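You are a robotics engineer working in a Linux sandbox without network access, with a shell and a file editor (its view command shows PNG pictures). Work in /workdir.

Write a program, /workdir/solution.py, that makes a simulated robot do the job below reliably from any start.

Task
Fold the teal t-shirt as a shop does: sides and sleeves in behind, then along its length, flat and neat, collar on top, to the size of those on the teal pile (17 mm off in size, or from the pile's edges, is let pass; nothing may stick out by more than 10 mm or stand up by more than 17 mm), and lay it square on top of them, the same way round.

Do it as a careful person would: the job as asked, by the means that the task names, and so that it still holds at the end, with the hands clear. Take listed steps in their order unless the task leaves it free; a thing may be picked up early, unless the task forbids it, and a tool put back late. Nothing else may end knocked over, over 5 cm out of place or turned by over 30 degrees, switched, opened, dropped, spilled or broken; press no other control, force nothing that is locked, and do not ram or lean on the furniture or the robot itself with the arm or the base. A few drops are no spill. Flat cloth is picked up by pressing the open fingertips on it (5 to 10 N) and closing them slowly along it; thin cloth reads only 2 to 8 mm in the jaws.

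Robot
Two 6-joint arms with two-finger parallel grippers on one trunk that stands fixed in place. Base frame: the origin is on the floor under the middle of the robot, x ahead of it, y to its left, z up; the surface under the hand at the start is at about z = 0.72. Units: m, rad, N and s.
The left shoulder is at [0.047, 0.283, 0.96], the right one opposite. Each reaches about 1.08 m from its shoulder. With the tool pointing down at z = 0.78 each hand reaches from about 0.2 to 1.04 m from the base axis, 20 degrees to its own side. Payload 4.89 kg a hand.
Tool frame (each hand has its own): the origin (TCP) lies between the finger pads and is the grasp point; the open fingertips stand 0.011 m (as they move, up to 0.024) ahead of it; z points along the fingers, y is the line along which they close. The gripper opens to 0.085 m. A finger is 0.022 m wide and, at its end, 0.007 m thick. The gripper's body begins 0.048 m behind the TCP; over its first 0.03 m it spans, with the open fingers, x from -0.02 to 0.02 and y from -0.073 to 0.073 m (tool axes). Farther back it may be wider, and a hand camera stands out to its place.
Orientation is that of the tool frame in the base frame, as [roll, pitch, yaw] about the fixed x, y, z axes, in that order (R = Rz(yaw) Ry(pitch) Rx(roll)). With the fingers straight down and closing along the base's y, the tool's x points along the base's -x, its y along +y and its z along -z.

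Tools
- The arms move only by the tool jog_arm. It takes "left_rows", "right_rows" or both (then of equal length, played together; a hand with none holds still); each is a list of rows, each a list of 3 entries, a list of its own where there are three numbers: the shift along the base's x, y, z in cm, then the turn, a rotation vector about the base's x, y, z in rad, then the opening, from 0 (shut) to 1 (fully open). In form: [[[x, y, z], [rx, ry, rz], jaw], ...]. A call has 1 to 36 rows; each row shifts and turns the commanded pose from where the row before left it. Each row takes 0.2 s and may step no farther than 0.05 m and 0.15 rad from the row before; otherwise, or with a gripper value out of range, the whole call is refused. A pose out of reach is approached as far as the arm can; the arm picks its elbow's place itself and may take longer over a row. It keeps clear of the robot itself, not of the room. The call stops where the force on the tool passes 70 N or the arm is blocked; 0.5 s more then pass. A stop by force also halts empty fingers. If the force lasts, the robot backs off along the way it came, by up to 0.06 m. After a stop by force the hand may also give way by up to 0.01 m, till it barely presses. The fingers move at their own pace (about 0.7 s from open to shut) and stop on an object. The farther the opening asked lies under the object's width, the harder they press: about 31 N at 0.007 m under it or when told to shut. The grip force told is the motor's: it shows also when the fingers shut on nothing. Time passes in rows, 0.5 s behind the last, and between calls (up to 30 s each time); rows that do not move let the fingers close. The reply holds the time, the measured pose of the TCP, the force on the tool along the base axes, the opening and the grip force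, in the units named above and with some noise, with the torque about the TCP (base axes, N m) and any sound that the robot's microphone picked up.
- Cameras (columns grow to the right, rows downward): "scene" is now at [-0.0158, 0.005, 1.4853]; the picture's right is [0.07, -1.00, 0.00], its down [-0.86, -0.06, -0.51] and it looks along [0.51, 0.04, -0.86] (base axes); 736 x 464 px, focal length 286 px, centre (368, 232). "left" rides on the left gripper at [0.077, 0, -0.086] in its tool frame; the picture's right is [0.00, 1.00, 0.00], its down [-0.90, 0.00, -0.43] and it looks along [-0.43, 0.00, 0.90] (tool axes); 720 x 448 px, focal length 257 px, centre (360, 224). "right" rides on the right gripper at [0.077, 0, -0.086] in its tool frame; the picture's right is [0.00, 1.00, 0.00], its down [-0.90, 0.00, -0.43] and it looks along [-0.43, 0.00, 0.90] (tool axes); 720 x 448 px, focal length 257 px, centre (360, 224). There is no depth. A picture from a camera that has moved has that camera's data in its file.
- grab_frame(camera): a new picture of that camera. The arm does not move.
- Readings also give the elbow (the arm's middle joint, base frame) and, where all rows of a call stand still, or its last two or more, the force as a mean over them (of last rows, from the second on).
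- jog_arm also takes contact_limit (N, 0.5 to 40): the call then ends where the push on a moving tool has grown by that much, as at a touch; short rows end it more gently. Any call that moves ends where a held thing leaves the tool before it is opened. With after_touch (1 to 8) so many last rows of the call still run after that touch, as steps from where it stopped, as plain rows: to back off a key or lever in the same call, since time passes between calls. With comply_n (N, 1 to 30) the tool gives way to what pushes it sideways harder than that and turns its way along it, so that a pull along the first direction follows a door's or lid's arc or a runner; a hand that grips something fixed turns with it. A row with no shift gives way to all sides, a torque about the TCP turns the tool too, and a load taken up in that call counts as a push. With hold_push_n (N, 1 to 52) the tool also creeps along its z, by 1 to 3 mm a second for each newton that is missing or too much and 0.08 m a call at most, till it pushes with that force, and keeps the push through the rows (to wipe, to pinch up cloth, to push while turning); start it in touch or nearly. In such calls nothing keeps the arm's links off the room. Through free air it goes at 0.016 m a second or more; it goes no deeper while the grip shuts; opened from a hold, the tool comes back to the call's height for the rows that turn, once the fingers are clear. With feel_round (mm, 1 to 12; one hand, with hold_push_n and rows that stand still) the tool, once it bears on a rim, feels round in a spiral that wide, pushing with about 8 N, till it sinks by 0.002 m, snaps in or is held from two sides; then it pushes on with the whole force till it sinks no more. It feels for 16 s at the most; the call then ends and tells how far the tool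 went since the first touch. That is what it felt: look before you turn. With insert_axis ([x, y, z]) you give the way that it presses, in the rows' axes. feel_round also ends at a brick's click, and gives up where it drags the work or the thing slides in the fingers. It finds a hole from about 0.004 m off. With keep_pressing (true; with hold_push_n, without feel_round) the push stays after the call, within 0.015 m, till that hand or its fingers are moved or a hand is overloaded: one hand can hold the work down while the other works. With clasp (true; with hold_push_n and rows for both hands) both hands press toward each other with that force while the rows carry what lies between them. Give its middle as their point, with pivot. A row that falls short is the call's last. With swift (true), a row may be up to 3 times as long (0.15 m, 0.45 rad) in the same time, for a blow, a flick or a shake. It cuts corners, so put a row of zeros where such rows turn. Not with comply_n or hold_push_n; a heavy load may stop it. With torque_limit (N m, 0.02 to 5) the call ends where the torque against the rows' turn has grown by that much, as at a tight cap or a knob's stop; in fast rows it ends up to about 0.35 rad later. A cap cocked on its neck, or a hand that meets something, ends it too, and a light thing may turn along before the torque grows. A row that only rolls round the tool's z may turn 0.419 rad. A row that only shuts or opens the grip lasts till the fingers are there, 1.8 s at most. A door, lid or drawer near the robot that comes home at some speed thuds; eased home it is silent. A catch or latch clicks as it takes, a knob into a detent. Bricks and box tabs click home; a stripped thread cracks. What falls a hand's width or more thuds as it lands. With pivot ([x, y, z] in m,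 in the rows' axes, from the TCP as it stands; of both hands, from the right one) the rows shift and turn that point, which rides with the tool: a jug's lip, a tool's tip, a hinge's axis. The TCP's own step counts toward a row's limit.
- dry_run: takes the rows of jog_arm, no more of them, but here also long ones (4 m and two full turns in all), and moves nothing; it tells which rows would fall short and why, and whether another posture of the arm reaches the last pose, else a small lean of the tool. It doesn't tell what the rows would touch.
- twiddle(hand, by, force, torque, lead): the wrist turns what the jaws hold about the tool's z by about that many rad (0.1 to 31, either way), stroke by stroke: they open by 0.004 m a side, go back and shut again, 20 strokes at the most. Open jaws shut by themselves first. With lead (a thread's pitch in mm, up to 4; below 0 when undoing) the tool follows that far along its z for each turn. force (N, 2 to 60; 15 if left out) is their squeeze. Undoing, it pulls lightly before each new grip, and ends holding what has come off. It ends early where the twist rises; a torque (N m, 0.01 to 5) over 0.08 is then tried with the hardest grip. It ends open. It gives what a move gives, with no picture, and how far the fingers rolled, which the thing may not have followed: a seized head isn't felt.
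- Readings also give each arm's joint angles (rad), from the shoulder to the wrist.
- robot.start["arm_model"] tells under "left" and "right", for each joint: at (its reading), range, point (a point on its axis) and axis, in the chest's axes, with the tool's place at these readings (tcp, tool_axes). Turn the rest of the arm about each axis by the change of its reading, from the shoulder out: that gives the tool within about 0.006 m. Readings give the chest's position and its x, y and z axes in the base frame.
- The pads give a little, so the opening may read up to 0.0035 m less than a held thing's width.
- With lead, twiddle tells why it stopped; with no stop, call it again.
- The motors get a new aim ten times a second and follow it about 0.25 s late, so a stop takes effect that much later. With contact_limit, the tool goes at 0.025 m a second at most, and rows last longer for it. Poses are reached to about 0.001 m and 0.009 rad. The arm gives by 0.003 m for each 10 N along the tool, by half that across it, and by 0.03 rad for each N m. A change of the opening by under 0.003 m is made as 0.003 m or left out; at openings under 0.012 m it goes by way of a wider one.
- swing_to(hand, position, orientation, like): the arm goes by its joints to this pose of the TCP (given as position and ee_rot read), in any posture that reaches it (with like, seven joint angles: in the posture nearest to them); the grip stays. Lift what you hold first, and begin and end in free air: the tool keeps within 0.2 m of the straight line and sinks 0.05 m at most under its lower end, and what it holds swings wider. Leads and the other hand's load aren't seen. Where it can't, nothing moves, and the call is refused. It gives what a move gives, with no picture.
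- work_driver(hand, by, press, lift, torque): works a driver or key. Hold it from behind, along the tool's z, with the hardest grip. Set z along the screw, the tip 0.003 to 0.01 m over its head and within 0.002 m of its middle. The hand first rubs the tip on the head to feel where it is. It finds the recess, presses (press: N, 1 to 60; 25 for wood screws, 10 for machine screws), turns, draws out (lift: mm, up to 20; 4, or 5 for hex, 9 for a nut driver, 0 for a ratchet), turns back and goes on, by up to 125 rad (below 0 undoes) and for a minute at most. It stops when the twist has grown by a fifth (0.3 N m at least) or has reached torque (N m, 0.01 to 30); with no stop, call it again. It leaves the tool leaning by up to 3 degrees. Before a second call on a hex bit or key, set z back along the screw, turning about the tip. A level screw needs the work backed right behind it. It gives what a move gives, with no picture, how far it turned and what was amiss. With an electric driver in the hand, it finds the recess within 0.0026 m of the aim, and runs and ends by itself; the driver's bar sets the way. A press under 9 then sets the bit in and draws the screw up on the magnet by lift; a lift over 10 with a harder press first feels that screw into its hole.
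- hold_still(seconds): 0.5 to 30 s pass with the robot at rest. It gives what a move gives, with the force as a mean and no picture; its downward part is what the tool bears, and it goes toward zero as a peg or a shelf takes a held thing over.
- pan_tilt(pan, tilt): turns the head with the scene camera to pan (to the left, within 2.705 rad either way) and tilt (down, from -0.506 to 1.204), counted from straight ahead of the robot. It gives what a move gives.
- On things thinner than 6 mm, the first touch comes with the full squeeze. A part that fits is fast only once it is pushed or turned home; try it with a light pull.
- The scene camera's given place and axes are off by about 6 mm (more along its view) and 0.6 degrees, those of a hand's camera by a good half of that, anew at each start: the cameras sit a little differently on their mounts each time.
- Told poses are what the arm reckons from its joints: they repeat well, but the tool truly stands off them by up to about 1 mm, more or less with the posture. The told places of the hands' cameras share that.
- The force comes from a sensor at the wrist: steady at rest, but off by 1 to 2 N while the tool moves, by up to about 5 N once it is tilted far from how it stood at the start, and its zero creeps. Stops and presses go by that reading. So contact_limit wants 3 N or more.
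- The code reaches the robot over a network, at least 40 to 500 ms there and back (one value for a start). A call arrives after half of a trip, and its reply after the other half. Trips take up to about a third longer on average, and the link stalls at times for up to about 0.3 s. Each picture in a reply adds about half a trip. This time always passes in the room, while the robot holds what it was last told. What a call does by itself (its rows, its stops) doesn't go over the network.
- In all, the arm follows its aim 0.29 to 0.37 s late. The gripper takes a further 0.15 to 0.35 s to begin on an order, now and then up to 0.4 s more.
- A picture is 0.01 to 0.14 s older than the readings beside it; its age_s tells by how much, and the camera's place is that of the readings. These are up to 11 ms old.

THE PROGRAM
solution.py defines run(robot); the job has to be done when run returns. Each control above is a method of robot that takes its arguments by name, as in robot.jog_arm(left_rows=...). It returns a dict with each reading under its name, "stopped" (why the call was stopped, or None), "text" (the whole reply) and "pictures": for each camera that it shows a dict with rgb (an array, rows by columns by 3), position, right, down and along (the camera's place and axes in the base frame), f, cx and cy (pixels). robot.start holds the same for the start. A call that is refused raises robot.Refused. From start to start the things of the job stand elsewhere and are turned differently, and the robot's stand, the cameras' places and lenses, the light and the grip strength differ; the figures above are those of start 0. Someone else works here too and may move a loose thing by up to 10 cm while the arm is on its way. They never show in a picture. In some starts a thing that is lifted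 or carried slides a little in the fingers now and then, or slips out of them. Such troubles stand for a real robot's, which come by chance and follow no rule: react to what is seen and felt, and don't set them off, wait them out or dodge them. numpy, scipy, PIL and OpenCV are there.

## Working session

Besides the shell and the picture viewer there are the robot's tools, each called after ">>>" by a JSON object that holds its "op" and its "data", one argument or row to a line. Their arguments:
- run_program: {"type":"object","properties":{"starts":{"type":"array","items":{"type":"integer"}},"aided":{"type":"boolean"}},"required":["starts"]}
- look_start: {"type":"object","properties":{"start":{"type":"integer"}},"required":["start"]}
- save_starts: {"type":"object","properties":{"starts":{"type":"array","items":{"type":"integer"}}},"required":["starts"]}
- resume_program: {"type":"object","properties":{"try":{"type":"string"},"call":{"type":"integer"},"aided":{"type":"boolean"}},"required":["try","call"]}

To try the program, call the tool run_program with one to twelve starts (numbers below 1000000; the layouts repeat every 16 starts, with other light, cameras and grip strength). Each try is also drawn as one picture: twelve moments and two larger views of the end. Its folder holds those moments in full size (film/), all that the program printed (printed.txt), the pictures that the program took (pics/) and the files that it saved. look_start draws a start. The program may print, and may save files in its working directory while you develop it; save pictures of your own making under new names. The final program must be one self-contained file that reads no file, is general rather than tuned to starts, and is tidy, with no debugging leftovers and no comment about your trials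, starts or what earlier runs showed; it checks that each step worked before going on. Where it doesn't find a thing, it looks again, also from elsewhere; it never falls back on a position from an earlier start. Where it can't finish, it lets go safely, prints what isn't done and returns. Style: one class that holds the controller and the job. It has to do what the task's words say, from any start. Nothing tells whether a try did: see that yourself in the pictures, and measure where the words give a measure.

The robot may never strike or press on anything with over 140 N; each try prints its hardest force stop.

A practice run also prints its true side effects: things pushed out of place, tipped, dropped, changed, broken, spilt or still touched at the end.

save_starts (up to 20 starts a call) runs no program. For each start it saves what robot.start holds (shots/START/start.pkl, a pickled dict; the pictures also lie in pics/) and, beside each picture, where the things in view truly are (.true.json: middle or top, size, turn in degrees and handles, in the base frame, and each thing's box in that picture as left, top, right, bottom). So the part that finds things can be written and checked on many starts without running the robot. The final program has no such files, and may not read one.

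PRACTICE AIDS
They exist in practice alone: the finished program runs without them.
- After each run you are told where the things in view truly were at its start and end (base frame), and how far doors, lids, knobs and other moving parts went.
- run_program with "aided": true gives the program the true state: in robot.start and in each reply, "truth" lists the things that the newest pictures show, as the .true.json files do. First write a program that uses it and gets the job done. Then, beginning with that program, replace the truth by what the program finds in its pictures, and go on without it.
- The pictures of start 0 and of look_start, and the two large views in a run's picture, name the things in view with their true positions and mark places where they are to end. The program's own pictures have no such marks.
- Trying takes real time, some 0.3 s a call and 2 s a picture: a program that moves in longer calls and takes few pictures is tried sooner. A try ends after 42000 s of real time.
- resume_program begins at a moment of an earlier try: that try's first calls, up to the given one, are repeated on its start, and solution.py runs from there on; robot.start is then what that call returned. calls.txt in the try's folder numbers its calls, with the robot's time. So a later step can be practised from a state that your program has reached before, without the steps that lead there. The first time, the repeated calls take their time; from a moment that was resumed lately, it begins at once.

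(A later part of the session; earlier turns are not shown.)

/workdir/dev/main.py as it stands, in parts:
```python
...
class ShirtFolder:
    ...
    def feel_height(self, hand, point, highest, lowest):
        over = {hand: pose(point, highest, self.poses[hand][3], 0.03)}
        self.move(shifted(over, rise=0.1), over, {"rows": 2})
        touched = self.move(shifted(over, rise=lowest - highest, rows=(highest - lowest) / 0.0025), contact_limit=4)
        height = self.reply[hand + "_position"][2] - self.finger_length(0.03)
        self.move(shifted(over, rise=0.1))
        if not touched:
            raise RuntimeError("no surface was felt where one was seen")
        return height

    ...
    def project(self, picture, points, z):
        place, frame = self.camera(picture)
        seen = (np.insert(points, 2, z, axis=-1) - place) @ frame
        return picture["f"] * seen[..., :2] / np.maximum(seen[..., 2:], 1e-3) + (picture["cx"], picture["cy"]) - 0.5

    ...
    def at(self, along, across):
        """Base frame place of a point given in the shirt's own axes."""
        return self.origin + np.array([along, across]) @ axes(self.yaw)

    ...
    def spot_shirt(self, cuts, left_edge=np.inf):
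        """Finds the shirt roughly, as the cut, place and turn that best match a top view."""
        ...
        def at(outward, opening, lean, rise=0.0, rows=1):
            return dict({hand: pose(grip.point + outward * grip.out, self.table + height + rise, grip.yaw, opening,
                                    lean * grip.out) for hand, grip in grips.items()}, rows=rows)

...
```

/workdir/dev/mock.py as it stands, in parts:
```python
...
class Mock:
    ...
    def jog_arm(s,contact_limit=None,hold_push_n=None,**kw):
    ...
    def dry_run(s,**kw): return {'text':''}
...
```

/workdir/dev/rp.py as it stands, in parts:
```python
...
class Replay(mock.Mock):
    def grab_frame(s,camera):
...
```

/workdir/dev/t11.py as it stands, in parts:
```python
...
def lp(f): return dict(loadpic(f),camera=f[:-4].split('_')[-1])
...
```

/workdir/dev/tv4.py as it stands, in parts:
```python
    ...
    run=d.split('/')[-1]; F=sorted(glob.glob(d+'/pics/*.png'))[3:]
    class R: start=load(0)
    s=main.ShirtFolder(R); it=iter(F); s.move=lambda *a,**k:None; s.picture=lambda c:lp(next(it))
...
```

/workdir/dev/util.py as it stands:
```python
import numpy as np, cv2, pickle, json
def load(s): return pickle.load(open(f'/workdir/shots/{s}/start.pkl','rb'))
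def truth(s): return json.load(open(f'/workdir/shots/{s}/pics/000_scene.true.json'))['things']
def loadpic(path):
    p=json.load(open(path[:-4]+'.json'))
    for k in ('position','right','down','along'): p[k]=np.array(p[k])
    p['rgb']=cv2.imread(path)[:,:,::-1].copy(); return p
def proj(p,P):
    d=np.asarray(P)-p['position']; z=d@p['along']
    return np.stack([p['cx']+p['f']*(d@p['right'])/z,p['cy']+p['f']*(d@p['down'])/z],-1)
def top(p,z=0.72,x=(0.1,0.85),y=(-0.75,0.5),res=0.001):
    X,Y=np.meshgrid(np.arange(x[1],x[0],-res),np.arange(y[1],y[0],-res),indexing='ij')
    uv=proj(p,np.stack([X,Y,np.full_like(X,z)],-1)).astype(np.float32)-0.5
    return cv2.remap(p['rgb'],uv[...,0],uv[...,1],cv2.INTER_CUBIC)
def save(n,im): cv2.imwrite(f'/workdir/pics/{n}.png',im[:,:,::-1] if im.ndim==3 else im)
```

>>> {"op": "resume_program", "data": {
  "try": "073_start140002",
  "call": 17,
  "aided": true
}}

```text
start 140002: the program ran to its end; ended at 140 s after 24 calls; force stops 0; side effects: none; picture: runs/076_start140002/film.png
truly, at the start (base frame, m): teal t-shirt middle [0.482, 0.011, 0.722], its own corners (two of the hem, then the upper outer ends) [[0.275, -0.186, 0.722], [0.23, 0.144, 0.722], [0.562, 0.276, 0.723], [0.63, -0.224, 0.723]], the middle of its top edge [0.683, 0.038, 0.722], 100% lying open; folded teal t-shirt middle [0.337, -0.272, 0.751], turned -88.0 degrees; folded teal t-shirt middle [0.336, -0.28, 0.73], turned -91.0 degrees
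truly, at the end (base frame, m): teal t-shirt middle [0.482, 0.011, 0.722], its own corners (two of the hem, then the upper outer ends) [[0.275, -0.186, 0.722], [0.23, 0.144, 0.722], [0.562, 0.276, 0.723], [0.63, -0.224, 0.723]], the middle of its top edge [0.683, 0.038, 0.722], 100% lying open; folded teal t-shirt middle [0.337, -0.272, 0.751], turned -88.0 degrees; folded teal t-shirt middle [0.336, -0.28, 0.73], turned -91.0 degrees
0.25 row 22 changed by a 0.0 0.7612
0.25 row 23 changed by a 0.9 0.7602
0.25 row 23 changed by a 0.6 0.7605
0.25 row 23 changed by a 1.0 0.7587
0.25 row 24 changed by a 2.0 0.7589
0.25 row 24 changed by a 0.3 0.759
0.15 row 36 changed by a 1.1 0.7606
0.15 row 36 changed by a 0.9 0.7602
0.15 row 36 changed by a 0.2 0.7607
0.15 row 35 changed by a 0.3 0.7615
0.15 row 36 changed by a 0.8 0.7607
0.15 row 36 changed by a 1.0 0.7599
```

```bash
cd /workdir; cp dev/main.py solution.py; grep -h "feel_height" runs/*/printed.txt | grep "right hand" | sed -E 's/.*stopped in (row [0-9]+).*\| r \[[^,]*, [^,]*, ([0-9.]+)\] F\[[^,]*, [^,]*, ([-0-9.]+)\].*/\1 \2 \3/' | sort | awk '{printf "%s:%.4f/%s ",$2,$3-0.0233,$4}'
```

```text
21:0.7614/0.3 21:0.7616/-0.1 21:0.7617/0.0 21:0.7618/-0.2 21:0.7618/-0.3 21:0.7618/0.1 21:0.7619/0.0 21:0.7619/0.2 21:0.7620/-0.4 22:0.7601/1.0 22:0.7604/0.8 22:0.7604/1.1 22:0.7604/1.7 22:0.7605/0.1 22:0.7606/0.9 22:0.7607/0.4 22:0.7607/0.9 22:0.7608/-0.2 22:0.7608/-0.3 22:0.7608/0.5 22:0.7608/0.8 22:0.7608/0.9 22:0.7608/1.1 22:0.7608/1.3 22:0.7609/-0.5 22:0.7609/0.3 22:0.7609/0.4 22:0.7609/0.6 22:0.7609/0.8 22:0.7609/0.9 22:0.7609/1.2 22:0.7609/1.2 22:0.7610/0.1 22:0.7610/0.1 22:0.7610/0.4 22:0.7610/0.6 22:0.7611/-0.5 22:0.7611/0.1 22:0.7611/0.2 22:0.7611/0.2 22:0.7611/0.5 22:0.7611/0.7 22:0.7611/0.8 22:0.7611/0.9 22:0.7612/-0.4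 22:0.7612/0.1 22:0.7612/0.4 22:0.7612/0.5 22:0.7612/0.6 22:0.7612/0.8 22:0.7613/-0.1 22:0.7613/-0.2 22:0.7613/-0.4 22:0.7613/-0.5 22:0.7613/0.2 22:0.7613/0.3 22:0.7613/1.1 22:0.7614/-0.2 22:0.7614/0.0 22:0.7614/0.2 22:0.7614/0.3 22:0.7614/0.4 22:0.7614/0.5 22:0.7614/0.5 22:0.7614/0.7 22:0.7614/1.1 22:0.7614/1.8 22:0.7615/-0.3 22:0.7615/0.0 22:0.7615/0.1 22:0.7615/0.3 22:0.7615/0.6 22:0.7616/-0.2 22:0.7616/-0.2 22:0.7616/-0.3 22:0.7616/0.2 22:0.7616/0.5 22:0.7616/0.8 22:0.7616/1.6 22:0.7617/-0.3 22:0.7617/-0.4 22:0.7617/-0.5 22:0.7617/0.1 22:0.7617/0.1 22:0.7617/0.2 22:0.7617/0.2 22:0.7618/-0.1 22:0.7618/-0.4 22:0.7618/0.1 22:0.7618/0.1 22:0.7619/0.0 22:0.7619/0.1 22:0.7619/0.1 23:0.7594/1.7 23:0.7595/0.6 23:0.7595/0.9 23:0.7595/2.0 23:0.7595/2.4 23:0.7596/0.6 23:0.7596/0.9 23:0.7597/0.8 23:0.7598/2.2 23:0.7599/1.7 23:0.7599/1.8 23:0.7600/0.6 23:0.7600/0.6 23:0.7600/0.9 23:0.7600/1.0 23:0.7600/1.4 23:0.7601/0.0 23:0.7601/0.7 23:0.7601/0.9 23:0.7601/1.0 23:0.7601/1.2 23:0.7602/0.4 23:0.7602/0.6 23:0.7603/1.5 23:0.7603/2.1 23:0.7604/0.3 23:0.7604/0.3 23:0.7604/0.5 23:0.7604/1.1 23:0.7605/0.7 23:0.7605/0.8 23:0.7605/0.9 23:0.7605/1.2 23:0.7606/0.4 23:0.7607/1.0 23:0.7607/1.0 23:0.7608/0.6 23:0.7608/1.2 23:0.7610/-0.2 24:0.7591/1.9 24:0.7593/1.7 24:0.7596/1.8 24:0.7597/1.2 
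```

```bash
cd /workdir/dev; sed -i 's|rows=(highest - lowest) / 0.0025)|rows=(highest - lowest) / 0.0012)|' main.py; diff main.py main_v13.py; cat > top.py <<'EOF'
def run(robot):
    print("top", [t["top_z"] for t in robot.grab_frame(camera="scene")["truth"] if "shirt" in t["name"]])
EOF
cp top.py ../solution.py
```

```text
202c202
<         touched = self.move(shifted(over, rise=lowest - highest, rows=(highest - lowest) / 0.0012), contact_limit=4)
---
>         touched = self.move(shifted(over, rise=lowest - highest, rows=(highest - lowest) / 0.0025), contact_limit=4)
```

>>> {"op": "resume_program", "data": {
  "try": "060_start130017",
  "call": 124,
  "aided": true
}}

```text
start 130017: the program crashed; ended at 295 s after 1 calls; force stops 0; side effects: none; picture: runs/077_start130017/film.png
truly, at the start (base frame, m): teal t-shirt middle [0.454, 0.044, 0.722], its own corners (two of the hem, then the upper outer ends) [[0.225, -0.126, 0.722], [0.22, 0.206, 0.722], [0.564, 0.298, 0.723], [0.573, -0.206, 0.723]], the middle of its top edge [0.657, 0.048, 0.722], 100% lying open; folded teal t-shirt middle [0.43, -0.378, 0.751], turned -118.0 degrees; folded teal t-shirt middle [0.423, -0.38, 0.73], turned -120.0 degrees
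truly, at the end (base frame, m): teal t-shirt middle [0.419, -0.375, 0.773], its own corners (two of the hem, then the upper outer ends) [[0.528, -0.381, 0.766], [0.49, -0.473, 0.767], [0.482, -0.351, 0.778], [0.437, -0.442, 0.771]], the middle of its top edge [0.516, -0.424, 0.763], 27% lying open; folded teal t-shirt middle [0.43, -0.378, 0.751], turned -118.0 degrees; folded teal t-shirt middle [0.423, -0.38, 0.73], turned -120.0 degrees
Traceback (most recent call last):
  File "solution.py", line 2, in run
    print("top", [t["top_z"] for t in robot.grab_frame(camera="scene")["truth"] if "shirt" in t["name"]])
                  ~^^^^^^^^^
KeyError: 'top_z'
```

>>> {"op": "resume_program", "data": {
  "try": "073_start140002",
  "call": 124,
  "aided": true
}}

```text
start 140002: the program crashed; ended at 298 s after 1 calls; force stops 1, the hardest at 70 N; side effects: none; picture: runs/078_start140002/film.png
truly, at the start (base frame, m): teal t-shirt middle [0.482, 0.011, 0.722], its own corners (two of the hem, then the upper outer ends) [[0.275, -0.186, 0.722], [0.23, 0.144, 0.722], [0.562, 0.276, 0.723], [0.63, -0.224, 0.723]], the middle of its top edge [0.683, 0.038, 0.722], 100% lying open; folded teal t-shirt middle [0.337, -0.272, 0.751], turned -88.0 degrees; folded teal t-shirt middle [0.336, -0.28, 0.73], turned -91.0 degrees
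truly, at the end (base frame, m): teal t-shirt middle [0.327, -0.272, 0.773], its own corners (two of the hem, then the upper outer ends) [[0.424, -0.239, 0.768], [0.431, -0.3, 0.766], [0.355, -0.217, 0.781], [0.37, -0.331, 0.775]], the middle of its top edge [0.439, -0.267, 0.763], 27% lying open; folded teal t-shirt middle [0.337, -0.272, 0.751], turned -88.0 degrees; folded teal t-shirt middle [0.336, -0.28, 0.73], turned -91.0 degrees
Traceback (most recent call last):
  File "solution.py", line 2, in run
    print("top", [t["top_z"] for t in robot.grab_frame(camera="scene")["truth"] if "shirt" in t["name"]])
                  ~^^^^^^^^^
KeyError: 'top_z'
```

>>> {"op": "resume_program", "data": {
  "try": "073_start140010",
  "call": 124,
  "aided": true
}}

```text
start 140010: the program crashed; ended at 270 s after 1 calls; force stops 0; side effects: none; picture: runs/079_start140010/film.png
truly, at the start (base frame, m): teal t-shirt middle [0.502, -0.118, 0.722], its own corners (two of the hem, then the upper outer ends) [[0.235, -0.218, 0.722], [0.322, 0.104, 0.722], [0.679, 0.096, 0.723], [0.547, -0.391, 0.723]], the middle of its top edge [0.698, -0.171, 0.722], 100% lying open; folded teal t-shirt middle [0.427, -0.501, 0.751], turned -97.0 degrees; folded teal t-shirt middle [0.425, -0.516, 0.73], turned -100.0 degrees
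truly, at the end (base frame, m): teal t-shirt middle [0.419, -0.5, 0.774], its own corners (two of the hem, then the upper outer ends) [[0.519, -0.495, 0.775], [0.521, -0.548, 0.767], [0.471, -0.452, 0.785], [0.439, -0.566, 0.775]], the middle of its top edge [0.53, -0.508, 0.767], 26% lying open; folded teal t-shirt middle [0.427, -0.501, 0.751], turned -97.0 degrees; folded teal t-shirt middle [0.425, -0.516, 0.73], turned -100.0 degrees
Traceback (most recent call last):
  File "solution.py", line 2, in run
    print("top", [t["top_z"] for t in robot.grab_frame(camera="scene")["truth"] if "shirt" in t["name"]])
                  ~^^^^^^^^^
KeyError: 'top_z'
```

>>> {"op": "resume_program", "data": {
  "try": "073_start140001",
  "call": 121,
  "aided": true
}}

```text
start 140001: the program crashed; ended at 232 s after 1 calls; force stops 0; side effects: none; picture: runs/080_start140001/film.png
truly, at the start (base frame, m): teal t-shirt middle [0.454, 0.044, 0.722], its own corners (two of the hem, then the upper outer ends) [[0.225, -0.126, 0.722], [0.22, 0.206, 0.722], [0.564, 0.298, 0.723], [0.573, -0.206, 0.723]], the middle of its top edge [0.657, 0.048, 0.722], 100% lying open; folded teal t-shirt middle [0.43, -0.378, 0.751], turned -118.0 degrees; folded teal t-shirt middle [0.423, -0.38, 0.73], turned -120.0 degrees
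truly, at the end (base frame, m): teal t-shirt middle [0.424, -0.373, 0.775], its own corners (two of the hem, then the upper outer ends) [[0.513, -0.388, 0.785], [0.494, -0.444, 0.779], [0.481, -0.365, 0.78], [0.45, -0.439, 0.777]], the middle of its top edge [0.521, -0.428, 0.763], 28% lying open; folded teal t-shirt middle [0.43, -0.378, 0.751], turned -118.0 degrees; folded teal t-shirt middle [0.423, -0.38, 0.73], turned -120.0 degrees
Traceback (most recent call last):
  File "solution.py", line 2, in run
    print("top", [t["top_z"] for t in robot.grab_frame(camera="scene")["truth"] if "shirt" in t["name"]])
                  ~^^^^^^^^^
KeyError: 'top_z'
```

```bash
cd /workdir; cp dev/main.py dev/main_v14.py; cp dev/main.py solution.py
```

```text
(no output)
```

```bash
cd /workdir/dev; sed -i 's/t\["top_z"\]/t.get("top_z")/' top.py; cp top.py ../solution.py
```

```text
(no output)
```

>>> {"op": "resume_program", "data": {
  "try": "073_start140001",
  "call": 121,
  "aided": true
}}

```text
start 140001: the program ran to its end; ended at 232 s after 1 calls; force stops 0; side effects: none; picture: runs/081_start140001/film.png
truly, at the start (base frame, m): teal t-shirt middle [0.454, 0.044, 0.722], its own corners (two of the hem, then the upper outer ends) [[0.225, -0.126, 0.722], [0.22, 0.206, 0.722], [0.564, 0.298, 0.723], [0.573, -0.206, 0.723]], the middle of its top edge [0.657, 0.048, 0.722], 100% lying open; folded teal t-shirt middle [0.43, -0.378, 0.751], turned -118.0 degrees; folded teal t-shirt middle [0.423, -0.38, 0.73], turned -120.0 degrees
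truly, at the end (base frame, m): teal t-shirt middle [0.424, -0.373, 0.775], its own corners (two of the hem, then the upper outer ends) [[0.513, -0.388, 0.785], [0.494, -0.444, 0.779], [0.481, -0.365, 0.78], [0.45, -0.439, 0.777]], the middle of its top edge [0.521, -0.428, 0.763], 28% lying open; folded teal t-shirt middle [0.43, -0.378, 0.751], turned -118.0 degrees; folded teal t-shirt middle [0.423, -0.38, 0.73], turned -120.0 degrees
top [0.794, None, None]
```

>>> {"op": "resume_program", "data": {
  "try": "073_start140010",
  "call": 124,
  "aided": true
}}

```text
start 140010: the program ran to its end; ended at 270 s after 1 calls; force stops 0; side effects: none; picture: runs/082_start140010/film.png
truly, at the start (base frame, m): teal t-shirt middle [0.502, -0.118, 0.722], its own corners (two of the hem, then the upper outer ends) [[0.235, -0.218, 0.722], [0.322, 0.104, 0.722], [0.679, 0.096, 0.723], [0.547, -0.391, 0.723]], the middle of its top edge [0.698, -0.171, 0.722], 100% lying open; folded teal t-shirt middle [0.427, -0.501, 0.751], turned -97.0 degrees; folded teal t-shirt middle [0.425, -0.516, 0.73], turned -100.0 degrees
truly, at the end (base frame, m): teal t-shirt middle [0.419, -0.5, 0.774], its own corners (two of the hem, then the upper outer ends) [[0.519, -0.495, 0.775], [0.521, -0.548, 0.767], [0.471, -0.452, 0.785], [0.439, -0.566, 0.775]], the middle of its top edge [0.53, -0.508, 0.767], 26% lying open; folded teal t-shirt middle [0.427, -0.501, 0.751], turned -97.0 degrees; folded teal t-shirt middle [0.425, -0.516, 0.73], turned -100.0 degrees
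top [0.793, None, None]
```

>>> {"op": "resume_program", "data": {
  "try": "073_start140002",
  "call": 124,
  "aided": true
}}

```text
start 140002: the program ran to its end; ended at 298 s after 1 calls; force stops 0; side effects: none; picture: runs/083_start140002/film.png
truly, at the start (base frame, m): teal t-shirt middle [0.482, 0.011, 0.722], its own corners (two of the hem, then the upper outer ends) [[0.275, -0.186, 0.722], [0.23, 0.144, 0.722], [0.562, 0.276, 0.723], [0.63, -0.224, 0.723]], the middle of its top edge [0.683, 0.038, 0.722], 100% lying open; folded teal t-shirt middle [0.337, -0.272, 0.751], turned -88.0 degrees; folded teal t-shirt middle [0.336, -0.28, 0.73], turned -91.0 degrees
truly, at the end (base frame, m): teal t-shirt middle [0.327, -0.272, 0.773], its own corners (two of the hem, then the upper outer ends) [[0.424, -0.239, 0.768], [0.431, -0.3, 0.766], [0.355, -0.217, 0.781], [0.37, -0.331, 0.775]], the middle of its top edge [0.439, -0.267, 0.763], 27% lying open; folded teal t-shirt middle [0.337, -0.272, 0.751], turned -88.0 degrees; folded teal t-shirt middle [0.336, -0.28, 0.73], turned -91.0 degrees
top [0.791, None, None]
```

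>>> {"op": "resume_program", "data": {
  "try": "060_start130017",
  "call": 124,
  "aided": true
}}

```text
start 130017: the program ran to its end; ended at 295 s after 1 calls; force stops 0; side effects: none; picture: runs/084_start130017/film.png
truly, at the start (base frame, m): teal t-shirt middle [0.454, 0.044, 0.722], its own corners (two of the hem, then the upper outer ends) [[0.225, -0.126, 0.722], [0.22, 0.206, 0.722], [0.564, 0.298, 0.723], [0.573, -0.206, 0.723]], the middle of its top edge [0.657, 0.048, 0.722], 100% lying open; folded teal t-shirt middle [0.43, -0.378, 0.751], turned -118.0 degrees; folded teal t-shirt middle [0.423, -0.38, 0.73], turned -120.0 degrees
truly, at the end (base frame, m): teal t-shirt middle [0.419, -0.375, 0.773], its own corners (two of the hem, then the upper outer ends) [[0.528, -0.381, 0.766], [0.49, -0.473, 0.767], [0.482, -0.351, 0.778], [0.437, -0.442, 0.771]], the middle of its top edge [0.516, -0.424, 0.763], 27% lying open; folded teal t-shirt middle [0.43, -0.378, 0.751], turned -118.0 degrees; folded teal t-shirt middle [0.423, -0.38, 0.73], turned -120.0 degrees
top [0.794, None, None]
```

```bash
cd /workdir; cp dev/main.py solution.py
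```

```text
(no output)
```

>>> {"op": "run_program", "data": {
  "starts": [150005,150011,150013,150014,150016,150017,150018,150019,150020,150022,150024,150025]
}}

```text
start 150005: the program ran to its end; ended at 251 s after 120 calls; force stops 0; side effects: none; picture: runs/085_start150005/film.png
truly, at the start (base frame, m): teal t-shirt middle [0.422, 0.018, 0.722], its own corners (two of the hem, then the upper outer ends) [[0.193, -0.151, 0.722], [0.189, 0.182, 0.722], [0.534, 0.272, 0.723], [0.54, -0.233, 0.723]], the middle of its top edge [0.625, 0.02, 0.722], 100% lying open; folded teal t-shirt middle [0.5, -0.449, 0.751], turned -85.0 degrees; folded teal t-shirt middle [0.502, -0.455, 0.73], turned -88.0 degrees
truly, at the end (base frame, m): teal t-shirt middle [0.493, -0.45, 0.773], its own corners (two of the hem, then the upper outer ends) [[0.6, -0.4, 0.767], [0.595, -0.471, 0.772], [0.527, -0.391, 0.783], [0.537, -0.492, 0.772]], the middle of its top edge [0.606, -0.44, 0.766], 27% lying open; folded teal t-shirt middle [0.5, -0.449, 0.751], turned -85.0 degrees; folded teal t-shirt middle [0.502, -0.455, 0.73], turned -88.0 degrees
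The shirt lies folded on the pile.

start 150011: the program ran to its end; ended at 212 s after 102 calls; force stops 0; side effects: none; picture: runs/085_start150011/film.png
truly, at the start (base frame, m): teal t-shirt middle [0.514, 0.096, 0.722], its own corners (two of the hem, then the upper outer ends) [[0.287, -0.077, 0.722], [0.278, 0.256, 0.722], [0.622, 0.351, 0.723], [0.636, -0.153, 0.723]], the middle of its top edge [0.717, 0.102, 0.722], 100% lying open; folded teal t-shirt middle [0.469, -0.328, 0.751], turned -92.0 degrees; folded teal t-shirt middle [0.467, -0.338, 0.73], turned -94.0 degrees
truly, at the end (base frame, m): teal t-shirt middle [0.462, -0.329, 0.774], its own corners (two of the hem, then the upper outer ends) [[0.559, -0.296, 0.769], [0.564, -0.37, 0.766], [0.506, -0.279, 0.788], [0.509, -0.381, 0.775]], the middle of its top edge [0.573, -0.343, 0.763], 28% lying open; folded teal t-shirt middle [0.469, -0.328, 0.751], turned -92.0 degrees; folded teal t-shirt middle [0.467, -0.338, 0.73], turned -94.0 degrees
The shirt lies folded on the pile.

start 150013: the program ran to its end; ended at 28 s after 10 calls; force stops 0; side effects: none; picture: runs/085_start150013/film.png
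truly, at the start (base frame, m): teal t-shirt middle [0.436, 0.13, 0.722], its own corners (two of the hem, then the upper outer ends) [[0.215, -0.05, 0.722], [0.195, 0.283, 0.722], [0.536, 0.389, 0.723], [0.566, -0.115, 0.723]], the middle of its top edge [0.639, 0.142, 0.722], 100% lying open; folded teal t-shirt middle [0.404, -0.307, 0.751], turned -111.0 degrees; folded teal t-shirt middle [0.399, -0.311, 0.73], turned -114.0 degrees
truly, at the end (base frame, m): teal t-shirt middle [0.436, 0.13, 0.722], its own corners (two of the hem, then the upper outer ends) [[0.215, -0.05, 0.722], [0.195, 0.283, 0.722], [0.536, 0.389, 0.723], [0.566, -0.115, 0.723]], the middle of its top edge [0.639, 0.142, 0.722], 100% lying open; folded teal t-shirt middle [0.404, -0.307, 0.751], turned -111.0 degrees; folded teal t-shirt middle [0.399, -0.311, 0.73], turned -114.0 degrees
Not done: folding the left side in, folding the right side in, folding the shirt along its length, turning it round, laying it on the pile, setting it square with the pile's edges. Reason: no surface was felt where one was seen.

start 150014: the program ran to its end; ended at 230 s after 105 calls; force stops 0; side effects: none; picture: runs/085_start150014/film.png
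truly, at the start (base frame, m): teal t-shirt middle [0.506, 0.048, 0.722], its own corners (two of the hem, then the upper outer ends) [[0.321, -0.169, 0.722], [0.241, 0.155, 0.722], [0.557, 0.321, 0.723], [0.678, -0.169, 0.723]], the middle of its top edge [0.703, 0.097, 0.722], 100% lying open; folded teal t-shirt middle [0.502, -0.411, 0.751], turned -86.0 degrees; folded teal t-shirt middle [0.504, -0.417, 0.73], turned -88.0 degrees
truly, at the end (base frame, m): teal t-shirt middle [0.496, -0.412, 0.773], its own corners (two of the hem, then the upper outer ends) [[0.603, -0.379, 0.77], [0.602, -0.437, 0.768], [0.529, -0.357, 0.776], [0.548, -0.461, 0.772]], the middle of its top edge [0.602, -0.4, 0.766], 26% lying open; folded teal t-shirt middle [0.501, -0.411, 0.751], turned -86.0 degrees; folded teal t-shirt middle [0.504, -0.417, 0.73], turned -88.0 degrees
The shirt lies folded on the pile.

start 150016: the program ran to its end; ended at 220 s after 107 calls; force stops 0; side effects: none; picture: runs/085_start150016/film.png
truly, at the start (base frame, m): teal t-shirt middle [0.498, -0.064, 0.722], its own corners (two of the hem, then the upper outer ends) [[0.261, -0.223, 0.722], [0.273, 0.11, 0.722], [0.622, 0.184, 0.723], [0.604, -0.321, 0.723]], the middle of its top edge [0.701, -0.071, 0.722], 100% lying open; folded teal t-shirt middle [0.375, -0.444, 0.751], turned -118.0 degrees
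truly, at the end (base frame, m): teal t-shirt middle [0.364, -0.439, 0.774], its own corners (two of the hem, then the upper outer ends) [[0.457, -0.465, 0.775], [0.429, -0.518, 0.777], [0.424, -0.407, 0.777], [0.377, -0.508, 0.774]], the middle of its top edge [0.462, -0.497, 0.765], 27% lying open; folded teal t-shirt middle [0.375, -0.444, 0.751], turned -118.0 degrees; folded teal t-shirt middle [0.368, -0.446, 0.73], turned -121.0 degrees
The shirt lies folded on the pile.

start 150017: the program ran to its end; ended at 283 s after 125 calls; force stops 0; side effects: none; picture: runs/085_start150017/film.png
truly, at the start (base frame, m): teal t-shirt middle [0.454, 0.044, 0.722], its own corners (two of the hem, then the upper outer ends) [[0.225, -0.126, 0.722], [0.22, 0.206, 0.722], [0.564, 0.298, 0.723], [0.573, -0.206, 0.723]], the middle of its top edge [0.657, 0.048, 0.722], 100% lying open; folded teal t-shirt middle [0.43, -0.378, 0.751], turned -118.0 degrees; folded teal t-shirt middle [0.423, -0.38, 0.73], turned -120.0 degrees
truly, at the end (base frame, m): teal t-shirt middle [0.425, -0.378, 0.774], its own corners (two of the hem, then the upper outer ends) [[0.53, -0.397, 0.769], [0.493, -0.459, 0.766], [0.484, -0.357, 0.781], [0.447, -0.439, 0.772]], the middle of its top edge [0.522, -0.439, 0.771], 27% lying open; folded teal t-shirt middle [0.43, -0.378, 0.751], turned -118.0 degrees; folded teal t-shirt middle [0.423, -0.38, 0.73], turned -120.0 degrees
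The shirt lies folded on the pile.

start 150018: the program ran to its end; ended at 288 s after 122 calls; force stops 0; side effects: none; picture: runs/085_start150018/film.png
truly, at the start (base frame, m): teal t-shirt middle [0.482, 0.011, 0.722], its own corners (two of the hem, then the upper outer ends) [[0.275, -0.186, 0.722], [0.23, 0.144, 0.722], [0.562, 0.276, 0.723], [0.63, -0.224, 0.723]], the middle of its top edge [0.683, 0.038, 0.722], 100% lying open; folded teal t-shirt middle [0.337, -0.272, 0.751], turned -88.0 degrees; folded teal t-shirt middle [0.336, -0.28, 0.73], turned -91.0 degrees
truly, at the end (base frame, m): teal t-shirt middle [0.335, -0.274, 0.774], its own corners (two of the hem, then the upper outer ends) [[0.433, -0.221, 0.766], [0.431, -0.304, 0.77], [0.369, -0.223, 0.786], [0.377, -0.328, 0.775]], the middle of its top edge [0.449, -0.278, 0.762], 27% lying open; folded teal t-shirt middle [0.337, -0.272, 0.751], turned -88.0 degrees; folded teal t-shirt middle [0.336, -0.28, 0.73], turned -91.0 degrees
The shirt lies folded on the pile.

start 150019: the program ran to its end; ended at 222 s after 105 calls; force stops 0; side effects: none; picture: runs/085_start150019/film.png
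truly, at the start (base frame, m): teal t-shirt middle [0.504, 0.003, 0.722], its own corners (two of the hem, then the upper outer ends) [[0.255, -0.136, 0.722], [0.293, 0.195, 0.722], [0.647, 0.241, 0.723], [0.589, -0.261, 0.723]], the middle of its top edge [0.706, -0.02, 0.722], 100% lying open; folded teal t-shirt middle [0.527, -0.438, 0.751], turned -114.0 degrees; folded teal t-shirt middle [0.521, -0.44, 0.73], turned -117.0 degrees
truly, at the end (base frame, m): teal t-shirt middle [0.522, -0.434, 0.773], its own corners (two of the hem, then the upper outer ends) [[0.621, -0.455, 0.77], [0.606, -0.518, 0.77], [0.582, -0.404, 0.78], [0.535, -0.5, 0.772]], the middle of its top edge [0.622, -0.487, 0.765], 27% lying open; folded teal t-shirt middle [0.527, -0.438, 0.751], turned -114.0 degrees; folded teal t-shirt middle [0.521, -0.44, 0.73], turned -117.0 degrees
The shirt lies folded on the pile.

start 150020: the program ran to its end; ended at 248 s after 124 calls; force stops 0; side effects: none; picture: runs/085_start150020/film.png
truly, at the start (base frame, m): teal t-shirt middle [0.452, 0.02, 0.722], its own corners (two of the hem, then the upper outer ends) [[0.241, -0.173, 0.722], [0.203, 0.158, 0.722], [0.537, 0.284, 0.723], [0.596, -0.218, 0.723]], the middle of its top edge [0.653, 0.043, 0.722], 100% lying open; folded teal t-shirt middle [0.375, -0.397, 0.751], turned -87.0 degrees; folded teal t-shirt middle [0.375, -0.404, 0.73], turned -90.0 degrees
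truly, at the end (base frame, m): teal t-shirt middle [0.368, -0.396, 0.775], its own corners (two of the hem, then the upper outer ends) [[0.47, -0.363, 0.768], [0.471, -0.423, 0.77], [0.398, -0.345, 0.776], [0.407, -0.452, 0.772]], the middle of its top edge [0.481, -0.391, 0.764], 26% lying open; folded teal t-shirt middle [0.375, -0.397, 0.751], turned -87.0 degrees; folded teal t-shirt middle [0.375, -0.404, 0.73], turned -90.0 degrees
The shirt lies folded on the pile.

start 150022: the program ran to its end; ended at 303 s after 125 calls; force stops 0; side effects: none; picture: runs/085_start150022/film.png
truly, at the start (base frame, m): teal t-shirt middle [0.472, 0.02, 0.722], its own corners (two of the hem, then the upper outer ends) [[0.217, -0.107, 0.722], [0.27, 0.222, 0.722], [0.626, 0.25, 0.723], [0.545, -0.248, 0.723]], the middle of its top edge [0.672, -0.013, 0.722], 100% lying open; folded teal t-shirt middle [0.394, -0.455, 0.751], turned -86.0 degrees; folded teal t-shirt middle [0.396, -0.461, 0.73], turned -88.0 degrees
truly, at the end (base frame, m): teal t-shirt middle [0.384, -0.456, 0.774], its own corners (two of the hem, then the upper outer ends) [[0.473, -0.423, 0.78], [0.481, -0.482, 0.779], [0.416, -0.392, 0.777], [0.425, -0.508, 0.773]], the middle of its top edge [0.497, -0.454, 0.764], 26% lying open; folded teal t-shirt middle [0.394, -0.455, 0.751], turned -86.0 degrees; folded teal t-shirt middle [0.396, -0.461, 0.73], turned -88.0 degrees
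The shirt lies folded on the pile.

start 150024: the program ran to its end; ended at 294 s after 131 calls; force stops 0; side effects: none; picture: runs/085_start150024/film.png
truly, at the start (base frame, m): teal t-shirt middle [0.483, 0.018, 0.722], its own corners (two of the hem, then the upper outer ends) [[0.225, -0.104, 0.722], [0.286, 0.224, 0.722], [0.642, 0.245, 0.723], [0.55, -0.251, 0.723]], the middle of its top edge [0.682, -0.019, 0.722], 100% lying open; folded teal t-shirt middle [0.419, -0.368, 0.751], turned -95.0 degrees; folded teal t-shirt middle [0.417, -0.381, 0.73], turned -98.0 degrees
truly, at the end (base frame, m): teal t-shirt middle [0.415, -0.366, 0.773], its own corners (two of the hem, then the upper outer ends) [[0.52, -0.335, 0.767], [0.512, -0.409, 0.773], [0.457, -0.319, 0.774], [0.453, -0.42, 0.775]], the middle of its top edge [0.528, -0.377, 0.763], 27% lying open; folded teal t-shirt middle [0.419, -0.368, 0.751], turned -95.0 degrees; folded teal t-shirt middle [0.417, -0.381, 0.73], turned -98.0 degrees
The shirt lies folded on the pile.

start 150025: the program ran to its end; ended at 297 s after 151 calls; force stops 0; side effects: none; picture: runs/085_start150025/film.png
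truly, at the start (base frame, m): teal t-shirt middle [0.434, -0.13, 0.722], its own corners (two of the hem, then the upper outer ends) [[0.24, -0.339, 0.722], [0.174, -0.012, 0.722], [0.497, 0.14, 0.723], [0.596, -0.355, 0.723]], the middle of its top edge [0.633, -0.09, 0.722], 100% lying open; folded teal t-shirt middle [0.36, -0.528, 0.751], turned -62.0 degrees; folded teal t-shirt middle [0.363, -0.539, 0.73], turned -65.0 degrees
truly, at the end (base frame, m): teal t-shirt middle [0.359, -0.527, 0.774], its own corners (two of the hem, then the upper outer ends) [[0.429, -0.452, 0.771], [0.473, -0.522, 0.766], [0.373, -0.462, 0.775], [0.421, -0.561, 0.772]], the middle of its top edge [0.457, -0.472, 0.762], 26% lying open; folded teal t-shirt middle [0.36, -0.528, 0.751], turned -62.0 degrees; folded teal t-shirt middle [0.363, -0.539, 0.73], turned -65.0 degrees
The shirt lies folded on the pile.
```

```bash
cd /workdir/dev; R=$(ls ../runs | tail -1 | cut -c1-3); echo $R; python3 tv4.py $R 4 0.001
```

```text
085
085_start150005 beyond the pile: far +3 left +1 near -3 right +1  size off -0 x +2
085_start150011 beyond the pile: far -0 left +1 near -1 right +6  size off -1 x +8Traceback (most recent call last):
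  File "/workdir/dev/tv4.py", line 8, in <module>
    s.spot_shirt([s.CUT]); assert s.measure_shirt()
                                  ~~~~~~~~~~~~~~~^^
  File "/workdir/dev/main.py", line 424, in measure_shirt
    views += [self.picture(hand) for hand in HANDS]
              ~~~~~~~~~~~~^^^^^^
  File "/workdir/dev/tv4.py", line 7, in <lambda>
    s=main.ShirtFolder(R); it=iter(F); s.move=lambda *a,**k:None; s.picture=lambda c:lp(next(it))
                                                                                        ~~~~^^^^
StopIteration
```

View /workdir/pics/t.png

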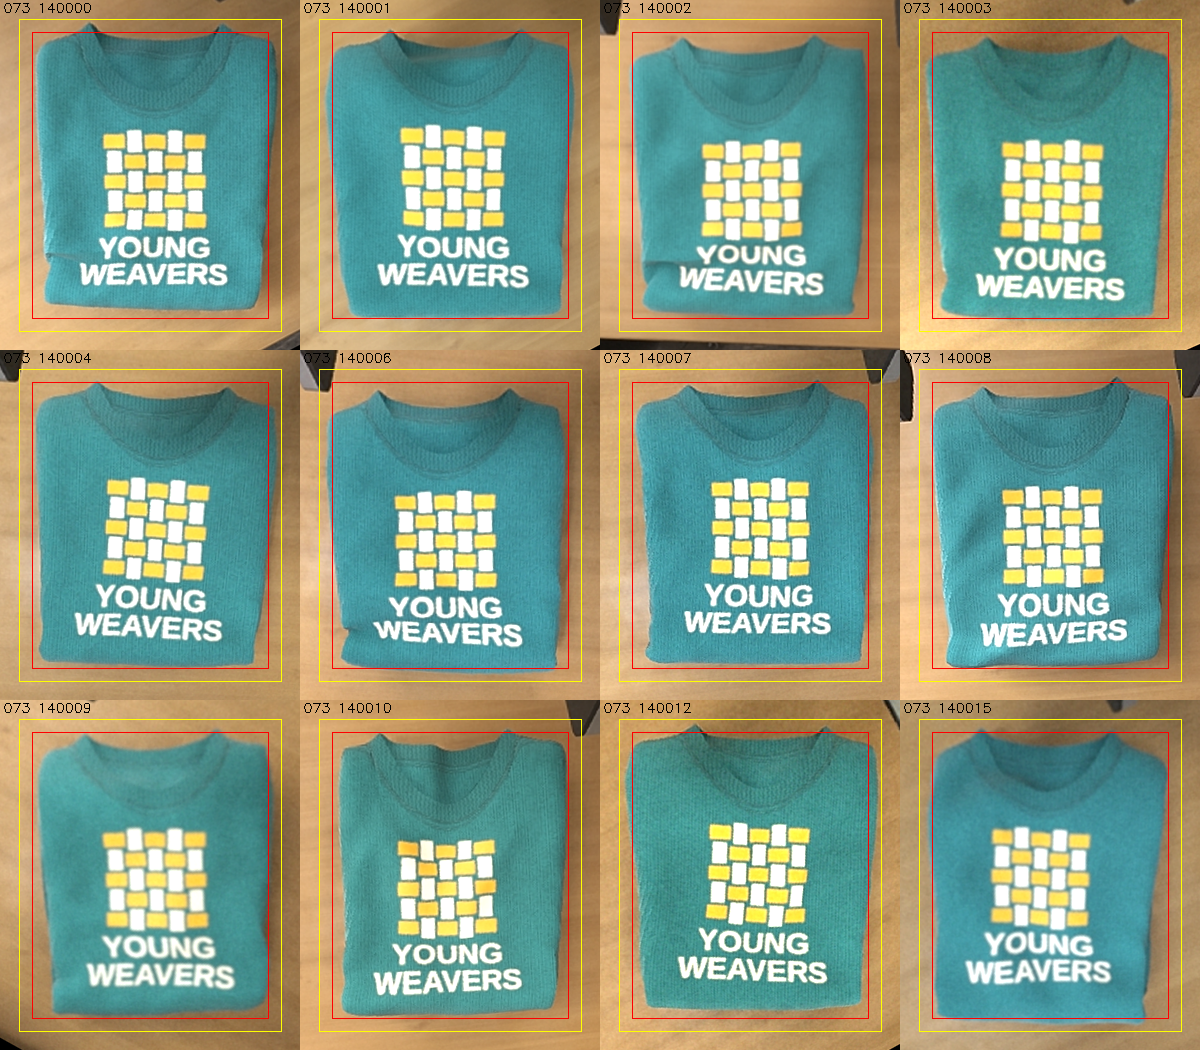

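```bash
cd /workdir/dev; cat ../runs/085_start150013/calls.txt | tr '\n' ';'; echo; sed -i "s|^    class R: start=load(0)|    if len(F)<20: print(run,'ended early'); continue\n    class R: start=load(0)|" tv4.py; python3 tv4.py 085 6 0.001; cat > fh.py <<'EOF'
from t11 import *
ims=[]
for d in ('085_start150013','060_start130013','085_start150011'):
    class R: start=load(0)
    s=main.ShirtFolder(R); p=lp(sorted(glob.glob(f'/workdir/runs/{d}/pics/*.png'))[3]); s.move=lambda *a,**k:None; s.picture=lambda c:p
    s.spot_shirt([k*s.CUT for k in (0.9,1,1.1)]); b=s.at(0.15,s.cut[0,1]+0.06); print(d,b,s.origin,s.yaw,s.cut[0])
    im=p['rgb'].copy(); cv2.circle(im,tuple(np.rint(s.project(p,b,0.72)).astype(int).tolist()),2,(255,0,0),-1); ims.append(cv2.resize(im[110:290,170:370],None,fx=2,fy=2))
save('m',np.hstack(ims))
EOF
python3 fh.py
```

```text
1 2.7 s jog_arm;2 3.1 s grab_frame;3 6.8 s jog_arm;4 15.0 s jog_arm;5 18.1 s jog_arm;6 19.7 s jog_arm;7 22.4 s jog_arm;8 24.2 s jog_arm;9 25.8 s jog_arm;10 28.1 s jog_arm;
085_start150005 beyond the pile: far +3 left +1 near -3 right +1  size off -0 x +2
085_start150011 beyond the pile: far -0 left +1 near -1 right +6  size off -1 x +8
085_start150013 ended early
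085_start150014 beyond the pile: far +3 left +4 near -4 right +0  size off -1 x +4
085_start150016 beyond the pile: far -2 left -2 near +3 right +5  size off +1 x +3
085_start150017 beyond the pile: far +4 left -4 near -4 right +7  size off +0 x +3
085_start150018 beyond the pile: far +5 left +4 near -8 right +5  size off -3 x +9
085_start150019 beyond the pile: far +3 left -2 near -2 right +7  size off +1 x +5
085_start150020 beyond the pile: far +1 left +1 near -4 right -1  size off -3 x +0
085_start150022 beyond the pile: far -2 left -2 near +2 right +3  size off -0 x +0
085_start150024 beyond the pile: far +6 left +3 near -5 right +2  size off +2 x +5
085_start150025 beyond the pile: far +8 left +3 near -10 right +1  size off -2 x +4
085_start150013 [0.32932719 0.35276645] [0.19130835 0.12022441] 0.05235987755982989 [0.    0.165]
060_start130013 [0.34932719 0.34876645] [0.21130835 0.11622441] 0.05235987755982989 [0.    0.165]
085_start150011 [0.41732719 0.31676645] [0.27930835 0.08422441] 0.05235987755982989 [0.    0.165]
```

View /workdir/pics/m.png

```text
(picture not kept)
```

```bash
cd /workdir; for d in runs/085*; do awk 'NR<=24 && $4=="jog_arm"{printf "%.1f ",$2-p} {p=$2}' $d/calls.txt; echo ${d: -6}; done; cat > solution.py <<'EOF'
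def run(robot):
    def show(tag, r):
        print(tag, (r["stopped"] or "")[11:66].replace("(left hand): the force on the tool ", ""), r["left_contact_force"], round(r["left_position"][2] - 0.0233, 4), r["left_finger_gap"])
    r = robot.start; show("start", r); jaw = 0.03 / 0.085
    for step in (0.12, 0.12, 0.18, 0.18, 0.25, 0.25):
        robot.jog_arm(left_rows=[[[0, 0, 2], [0, 0, 0], jaw]] * 2)
        r = robot.jog_arm(left_rows=[[[0, 0, 0], [0, 0, 0], jaw]] * 2)
        robot.jog_arm(left_rows=[[[0, 0, 50 * (0.7683 - r["left_position"][2])], [0, 0, 0], jaw]] * 2 + [[[0, 0, 0], [0, 0, 0], jaw]] * 2)
        show(step, robot.jog_arm(left_rows=[[[0, 0, -step], [0, 0, 0], jaw]] * round(4.3 / step), contact_limit=4))
EOF
```

```text
2.7 3.6 5.2 1.4 2.8 5.5 3.5 6.1 2.9 8.0 2.2 1.6 2.2 2.5 2.8 150005
2.4 3.1 5.1 1.3 2.9 5.3 3.4 5.4 1.4 2.8 7.9 2.2 1.5 2.1 150011
2.7 3.7 8.2 3.1 1.6 2.7 1.8 1.6 2.3 150013
2.6 3.6 5.2 1.4 2.8 5.5 3.5 5.4 2.9 8.0 2.4 1.5 2.2 2.7 6.0 150014
2.9 3.9 5.4 1.3 2.9 5.3 3.4 5.9 1.4 2.8 8.0 2.0 1.5 2.1 150016
2.4 4.0 5.3 1.5 2.9 5.7 3.7 5.3 3.2 8.1 2.4 1.7 2.4 2.7 3.1 150017
2.8 3.8 5.6 1.5 3.0 5.8 3.8 6.0 3.2 8.2 2.6 1.9 2.4 2.7 6.1 150018
2.3 3.1 5.1 1.3 2.7 5.3 3.4 5.4 2.8 7.9 2.4 1.5 2.2 2.5 5.4 150019
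2.8 3.4 5.2 1.3 2.8 5.4 3.4 5.2 1.4 2.9 8.0 2.5 1.5 2.2 150020
2.6 3.8 5.6 1.7 3.0 6.0 3.9 5.9 2.0 3.3 8.3 2.8 2.0 2.5 150022
2.6 3.6 5.5 1.5 3.1 5.7 3.8 5.5 1.8 3.2 8.2 2.6 1.7 2.4 150024
2.9 4.0 5.3 1.4 2.7 5.5 3.5 5.3 1.6 2.8 8.0 2.2 1.5 2.2 150025
```

>>> {"op": "resume_program", "data": {
  "try": "085_start150013",
  "call": 5,
  "aided": true
}}

```text
start 150013: the program ran to its end; ended at 84 s after 24 calls; force stops 0; side effects: none; picture: runs/086_start150013/film.png
truly, at the start (base frame, m): teal t-shirt middle [0.436, 0.13, 0.722], its own corners (two of the hem, then the upper outer ends) [[0.215, -0.05, 0.722], [0.195, 0.283, 0.722], [0.536, 0.389, 0.723], [0.566, -0.115, 0.723]], the middle of its top edge [0.639, 0.142, 0.722], 100% lying open; folded teal t-shirt middle [0.404, -0.307, 0.751], turned -111.0 degrees; folded teal t-shirt middle [0.399, -0.311, 0.73], turned -114.0 degrees
truly, at the end (base frame, m): teal t-shirt middle [0.436, 0.13, 0.722], its own corners (two of the hem, then the upper outer ends) [[0.215, -0.05, 0.722], [0.195, 0.283, 0.722], [0.536, 0.389, 0.723], [0.566, -0.115, 0.723]], the middle of its top edge [0.639, 0.142, 0.722], 100% lying open; folded teal t-shirt middle [0.404, -0.307, 0.751], turned -111.0 degrees; folded teal t-shirt middle [0.399, -0.311, 0.73], turned -114.0 degrees
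start  [-0.5, -0.1, 0.8] 0.7273 0.03
0.12  [0.1, -0.3, 0.6] 0.727 0.03
0.12  [-0.6, -0.5, 0.8] 0.727 0.03
0.18  [-0.2, 0.0, 0.6] 0.7272 0.03
0.18  [-0.5, 0.0, 0.0] 0.7271 0.03
0.25  [-0.2, 0.2, 0.3] 0.7273 0.03
0.25  [-0.8, 0.5, 0.4] 0.7273 0.03
```

```bash
cd /workdir; cp dev/main_v13.py solution.py
```

```text
(no output)
```

```bash
cd /workdir; cat > solution.py <<'EOF'
def run(robot):
    jaw = 0.03 / 0.085
    print(" | ".join(l for l in robot.start["text"].split("\n") if not l.startswith(("right", "truth", "chest", "head")))[:900])
    print(robot.dry_run(left_rows=[[[0, 0, -3], [0, 0, 0], jaw]])["text"][:500])
    for dx, dyaw in ((0.5, 0), (1, 0), (2, 0), (4, 0), (0, 0.4), (0, -0.4)):
        print(dx, dyaw, robot.dry_run(left_rows=[[[dx, 0, 3], [0, 0, dyaw], jaw], [[0, 0, -6], [0, 0, 0], jaw]])["text"][:170].replace("\n", " "))
EOF
```

```text
(no output)
```

>>> {"op": "resume_program", "data": {
  "try": "085_start150013",
  "call": 5,
  "aided": true
}}

```text
start 150013: the program ran to its end; ended at 21 s after 7 calls; force stops 0; side effects: none; picture: runs/087_start150013/film.png
truly, at the start (base frame, m): teal t-shirt middle [0.436, 0.13, 0.722], its own corners (two of the hem, then the upper outer ends) [[0.215, -0.05, 0.722], [0.195, 0.283, 0.722], [0.536, 0.389, 0.723], [0.566, -0.115, 0.723]], the middle of its top edge [0.639, 0.142, 0.722], 100% lying open; folded teal t-shirt middle [0.404, -0.307, 0.751], turned -111.0 degrees; folded teal t-shirt middle [0.399, -0.311, 0.73], turned -114.0 degrees
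truly, at the end (base frame, m): teal t-shirt middle [0.436, 0.13, 0.722], its own corners (two of the hem, then the upper outer ends) [[0.215, -0.05, 0.722], [0.195, 0.283, 0.722], [0.536, 0.389, 0.723], [0.566, -0.115, 0.723]], the middle of its top edge [0.639, 0.142, 0.722], 100% lying open; folded teal t-shirt middle [0.404, -0.307, 0.751], turned -111.0 degrees; folded teal t-shirt middle [0.399, -0.311, 0.73], turned -114.0 degrees
t: 18.1 | left_position: [0.3294, 0.3532, 0.7506] | left_ee_rot: [3.142, 0.002, 2.356] | left_contact_force: [-0.5, -0.1, 0.8] | left_moment: [0.01, -0.06, 0.0] | left_finger_gap: 0.03 | left_grip_force: 0.0 | left_joint angles: [-0.262, 0.176, 0.0, 2.791, 2.967, 1.571, -1.047] | left_elbow: [0.1341, 0.432, 1.3781] | left joints allow a turn about the tool's z of: [1.92, 0.0]
left hand would fall short: row 1 (row 1: the arm would meet the robot's body; short by 0.03 m and 0.0 rad; no clear posture reaches the last pose from here; it does with the tool turned by [-0.192, 0.192, 0.0] rad about the base axes)
0.5 0 left hand would fall short: row 2 (row 2: the arm would meet the robot's body; short by 0.006 m and 0.0 rad; no clear posture reaches the last pose from here; it does wit
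1 0 every row is in reach
2 0 every row is in reach
4 0 every row is in reach
0 0.4 left hand would fall short: row 2 (row 2: the arm would meet the robot's body; short by 0.031 m and 0.0 rad; no clear posture reaches the last pose from here; it does wit
0 -0.4 left hand would fall short: row 2 (row 2: the arm would meet the robot's body; short by 0.031 m and 0.0 rad; no clear posture reaches the last pose from here; it does wit
```

```bash
cd /workdir; cp dev/main.py solution.py
```

```text
(no output)
```

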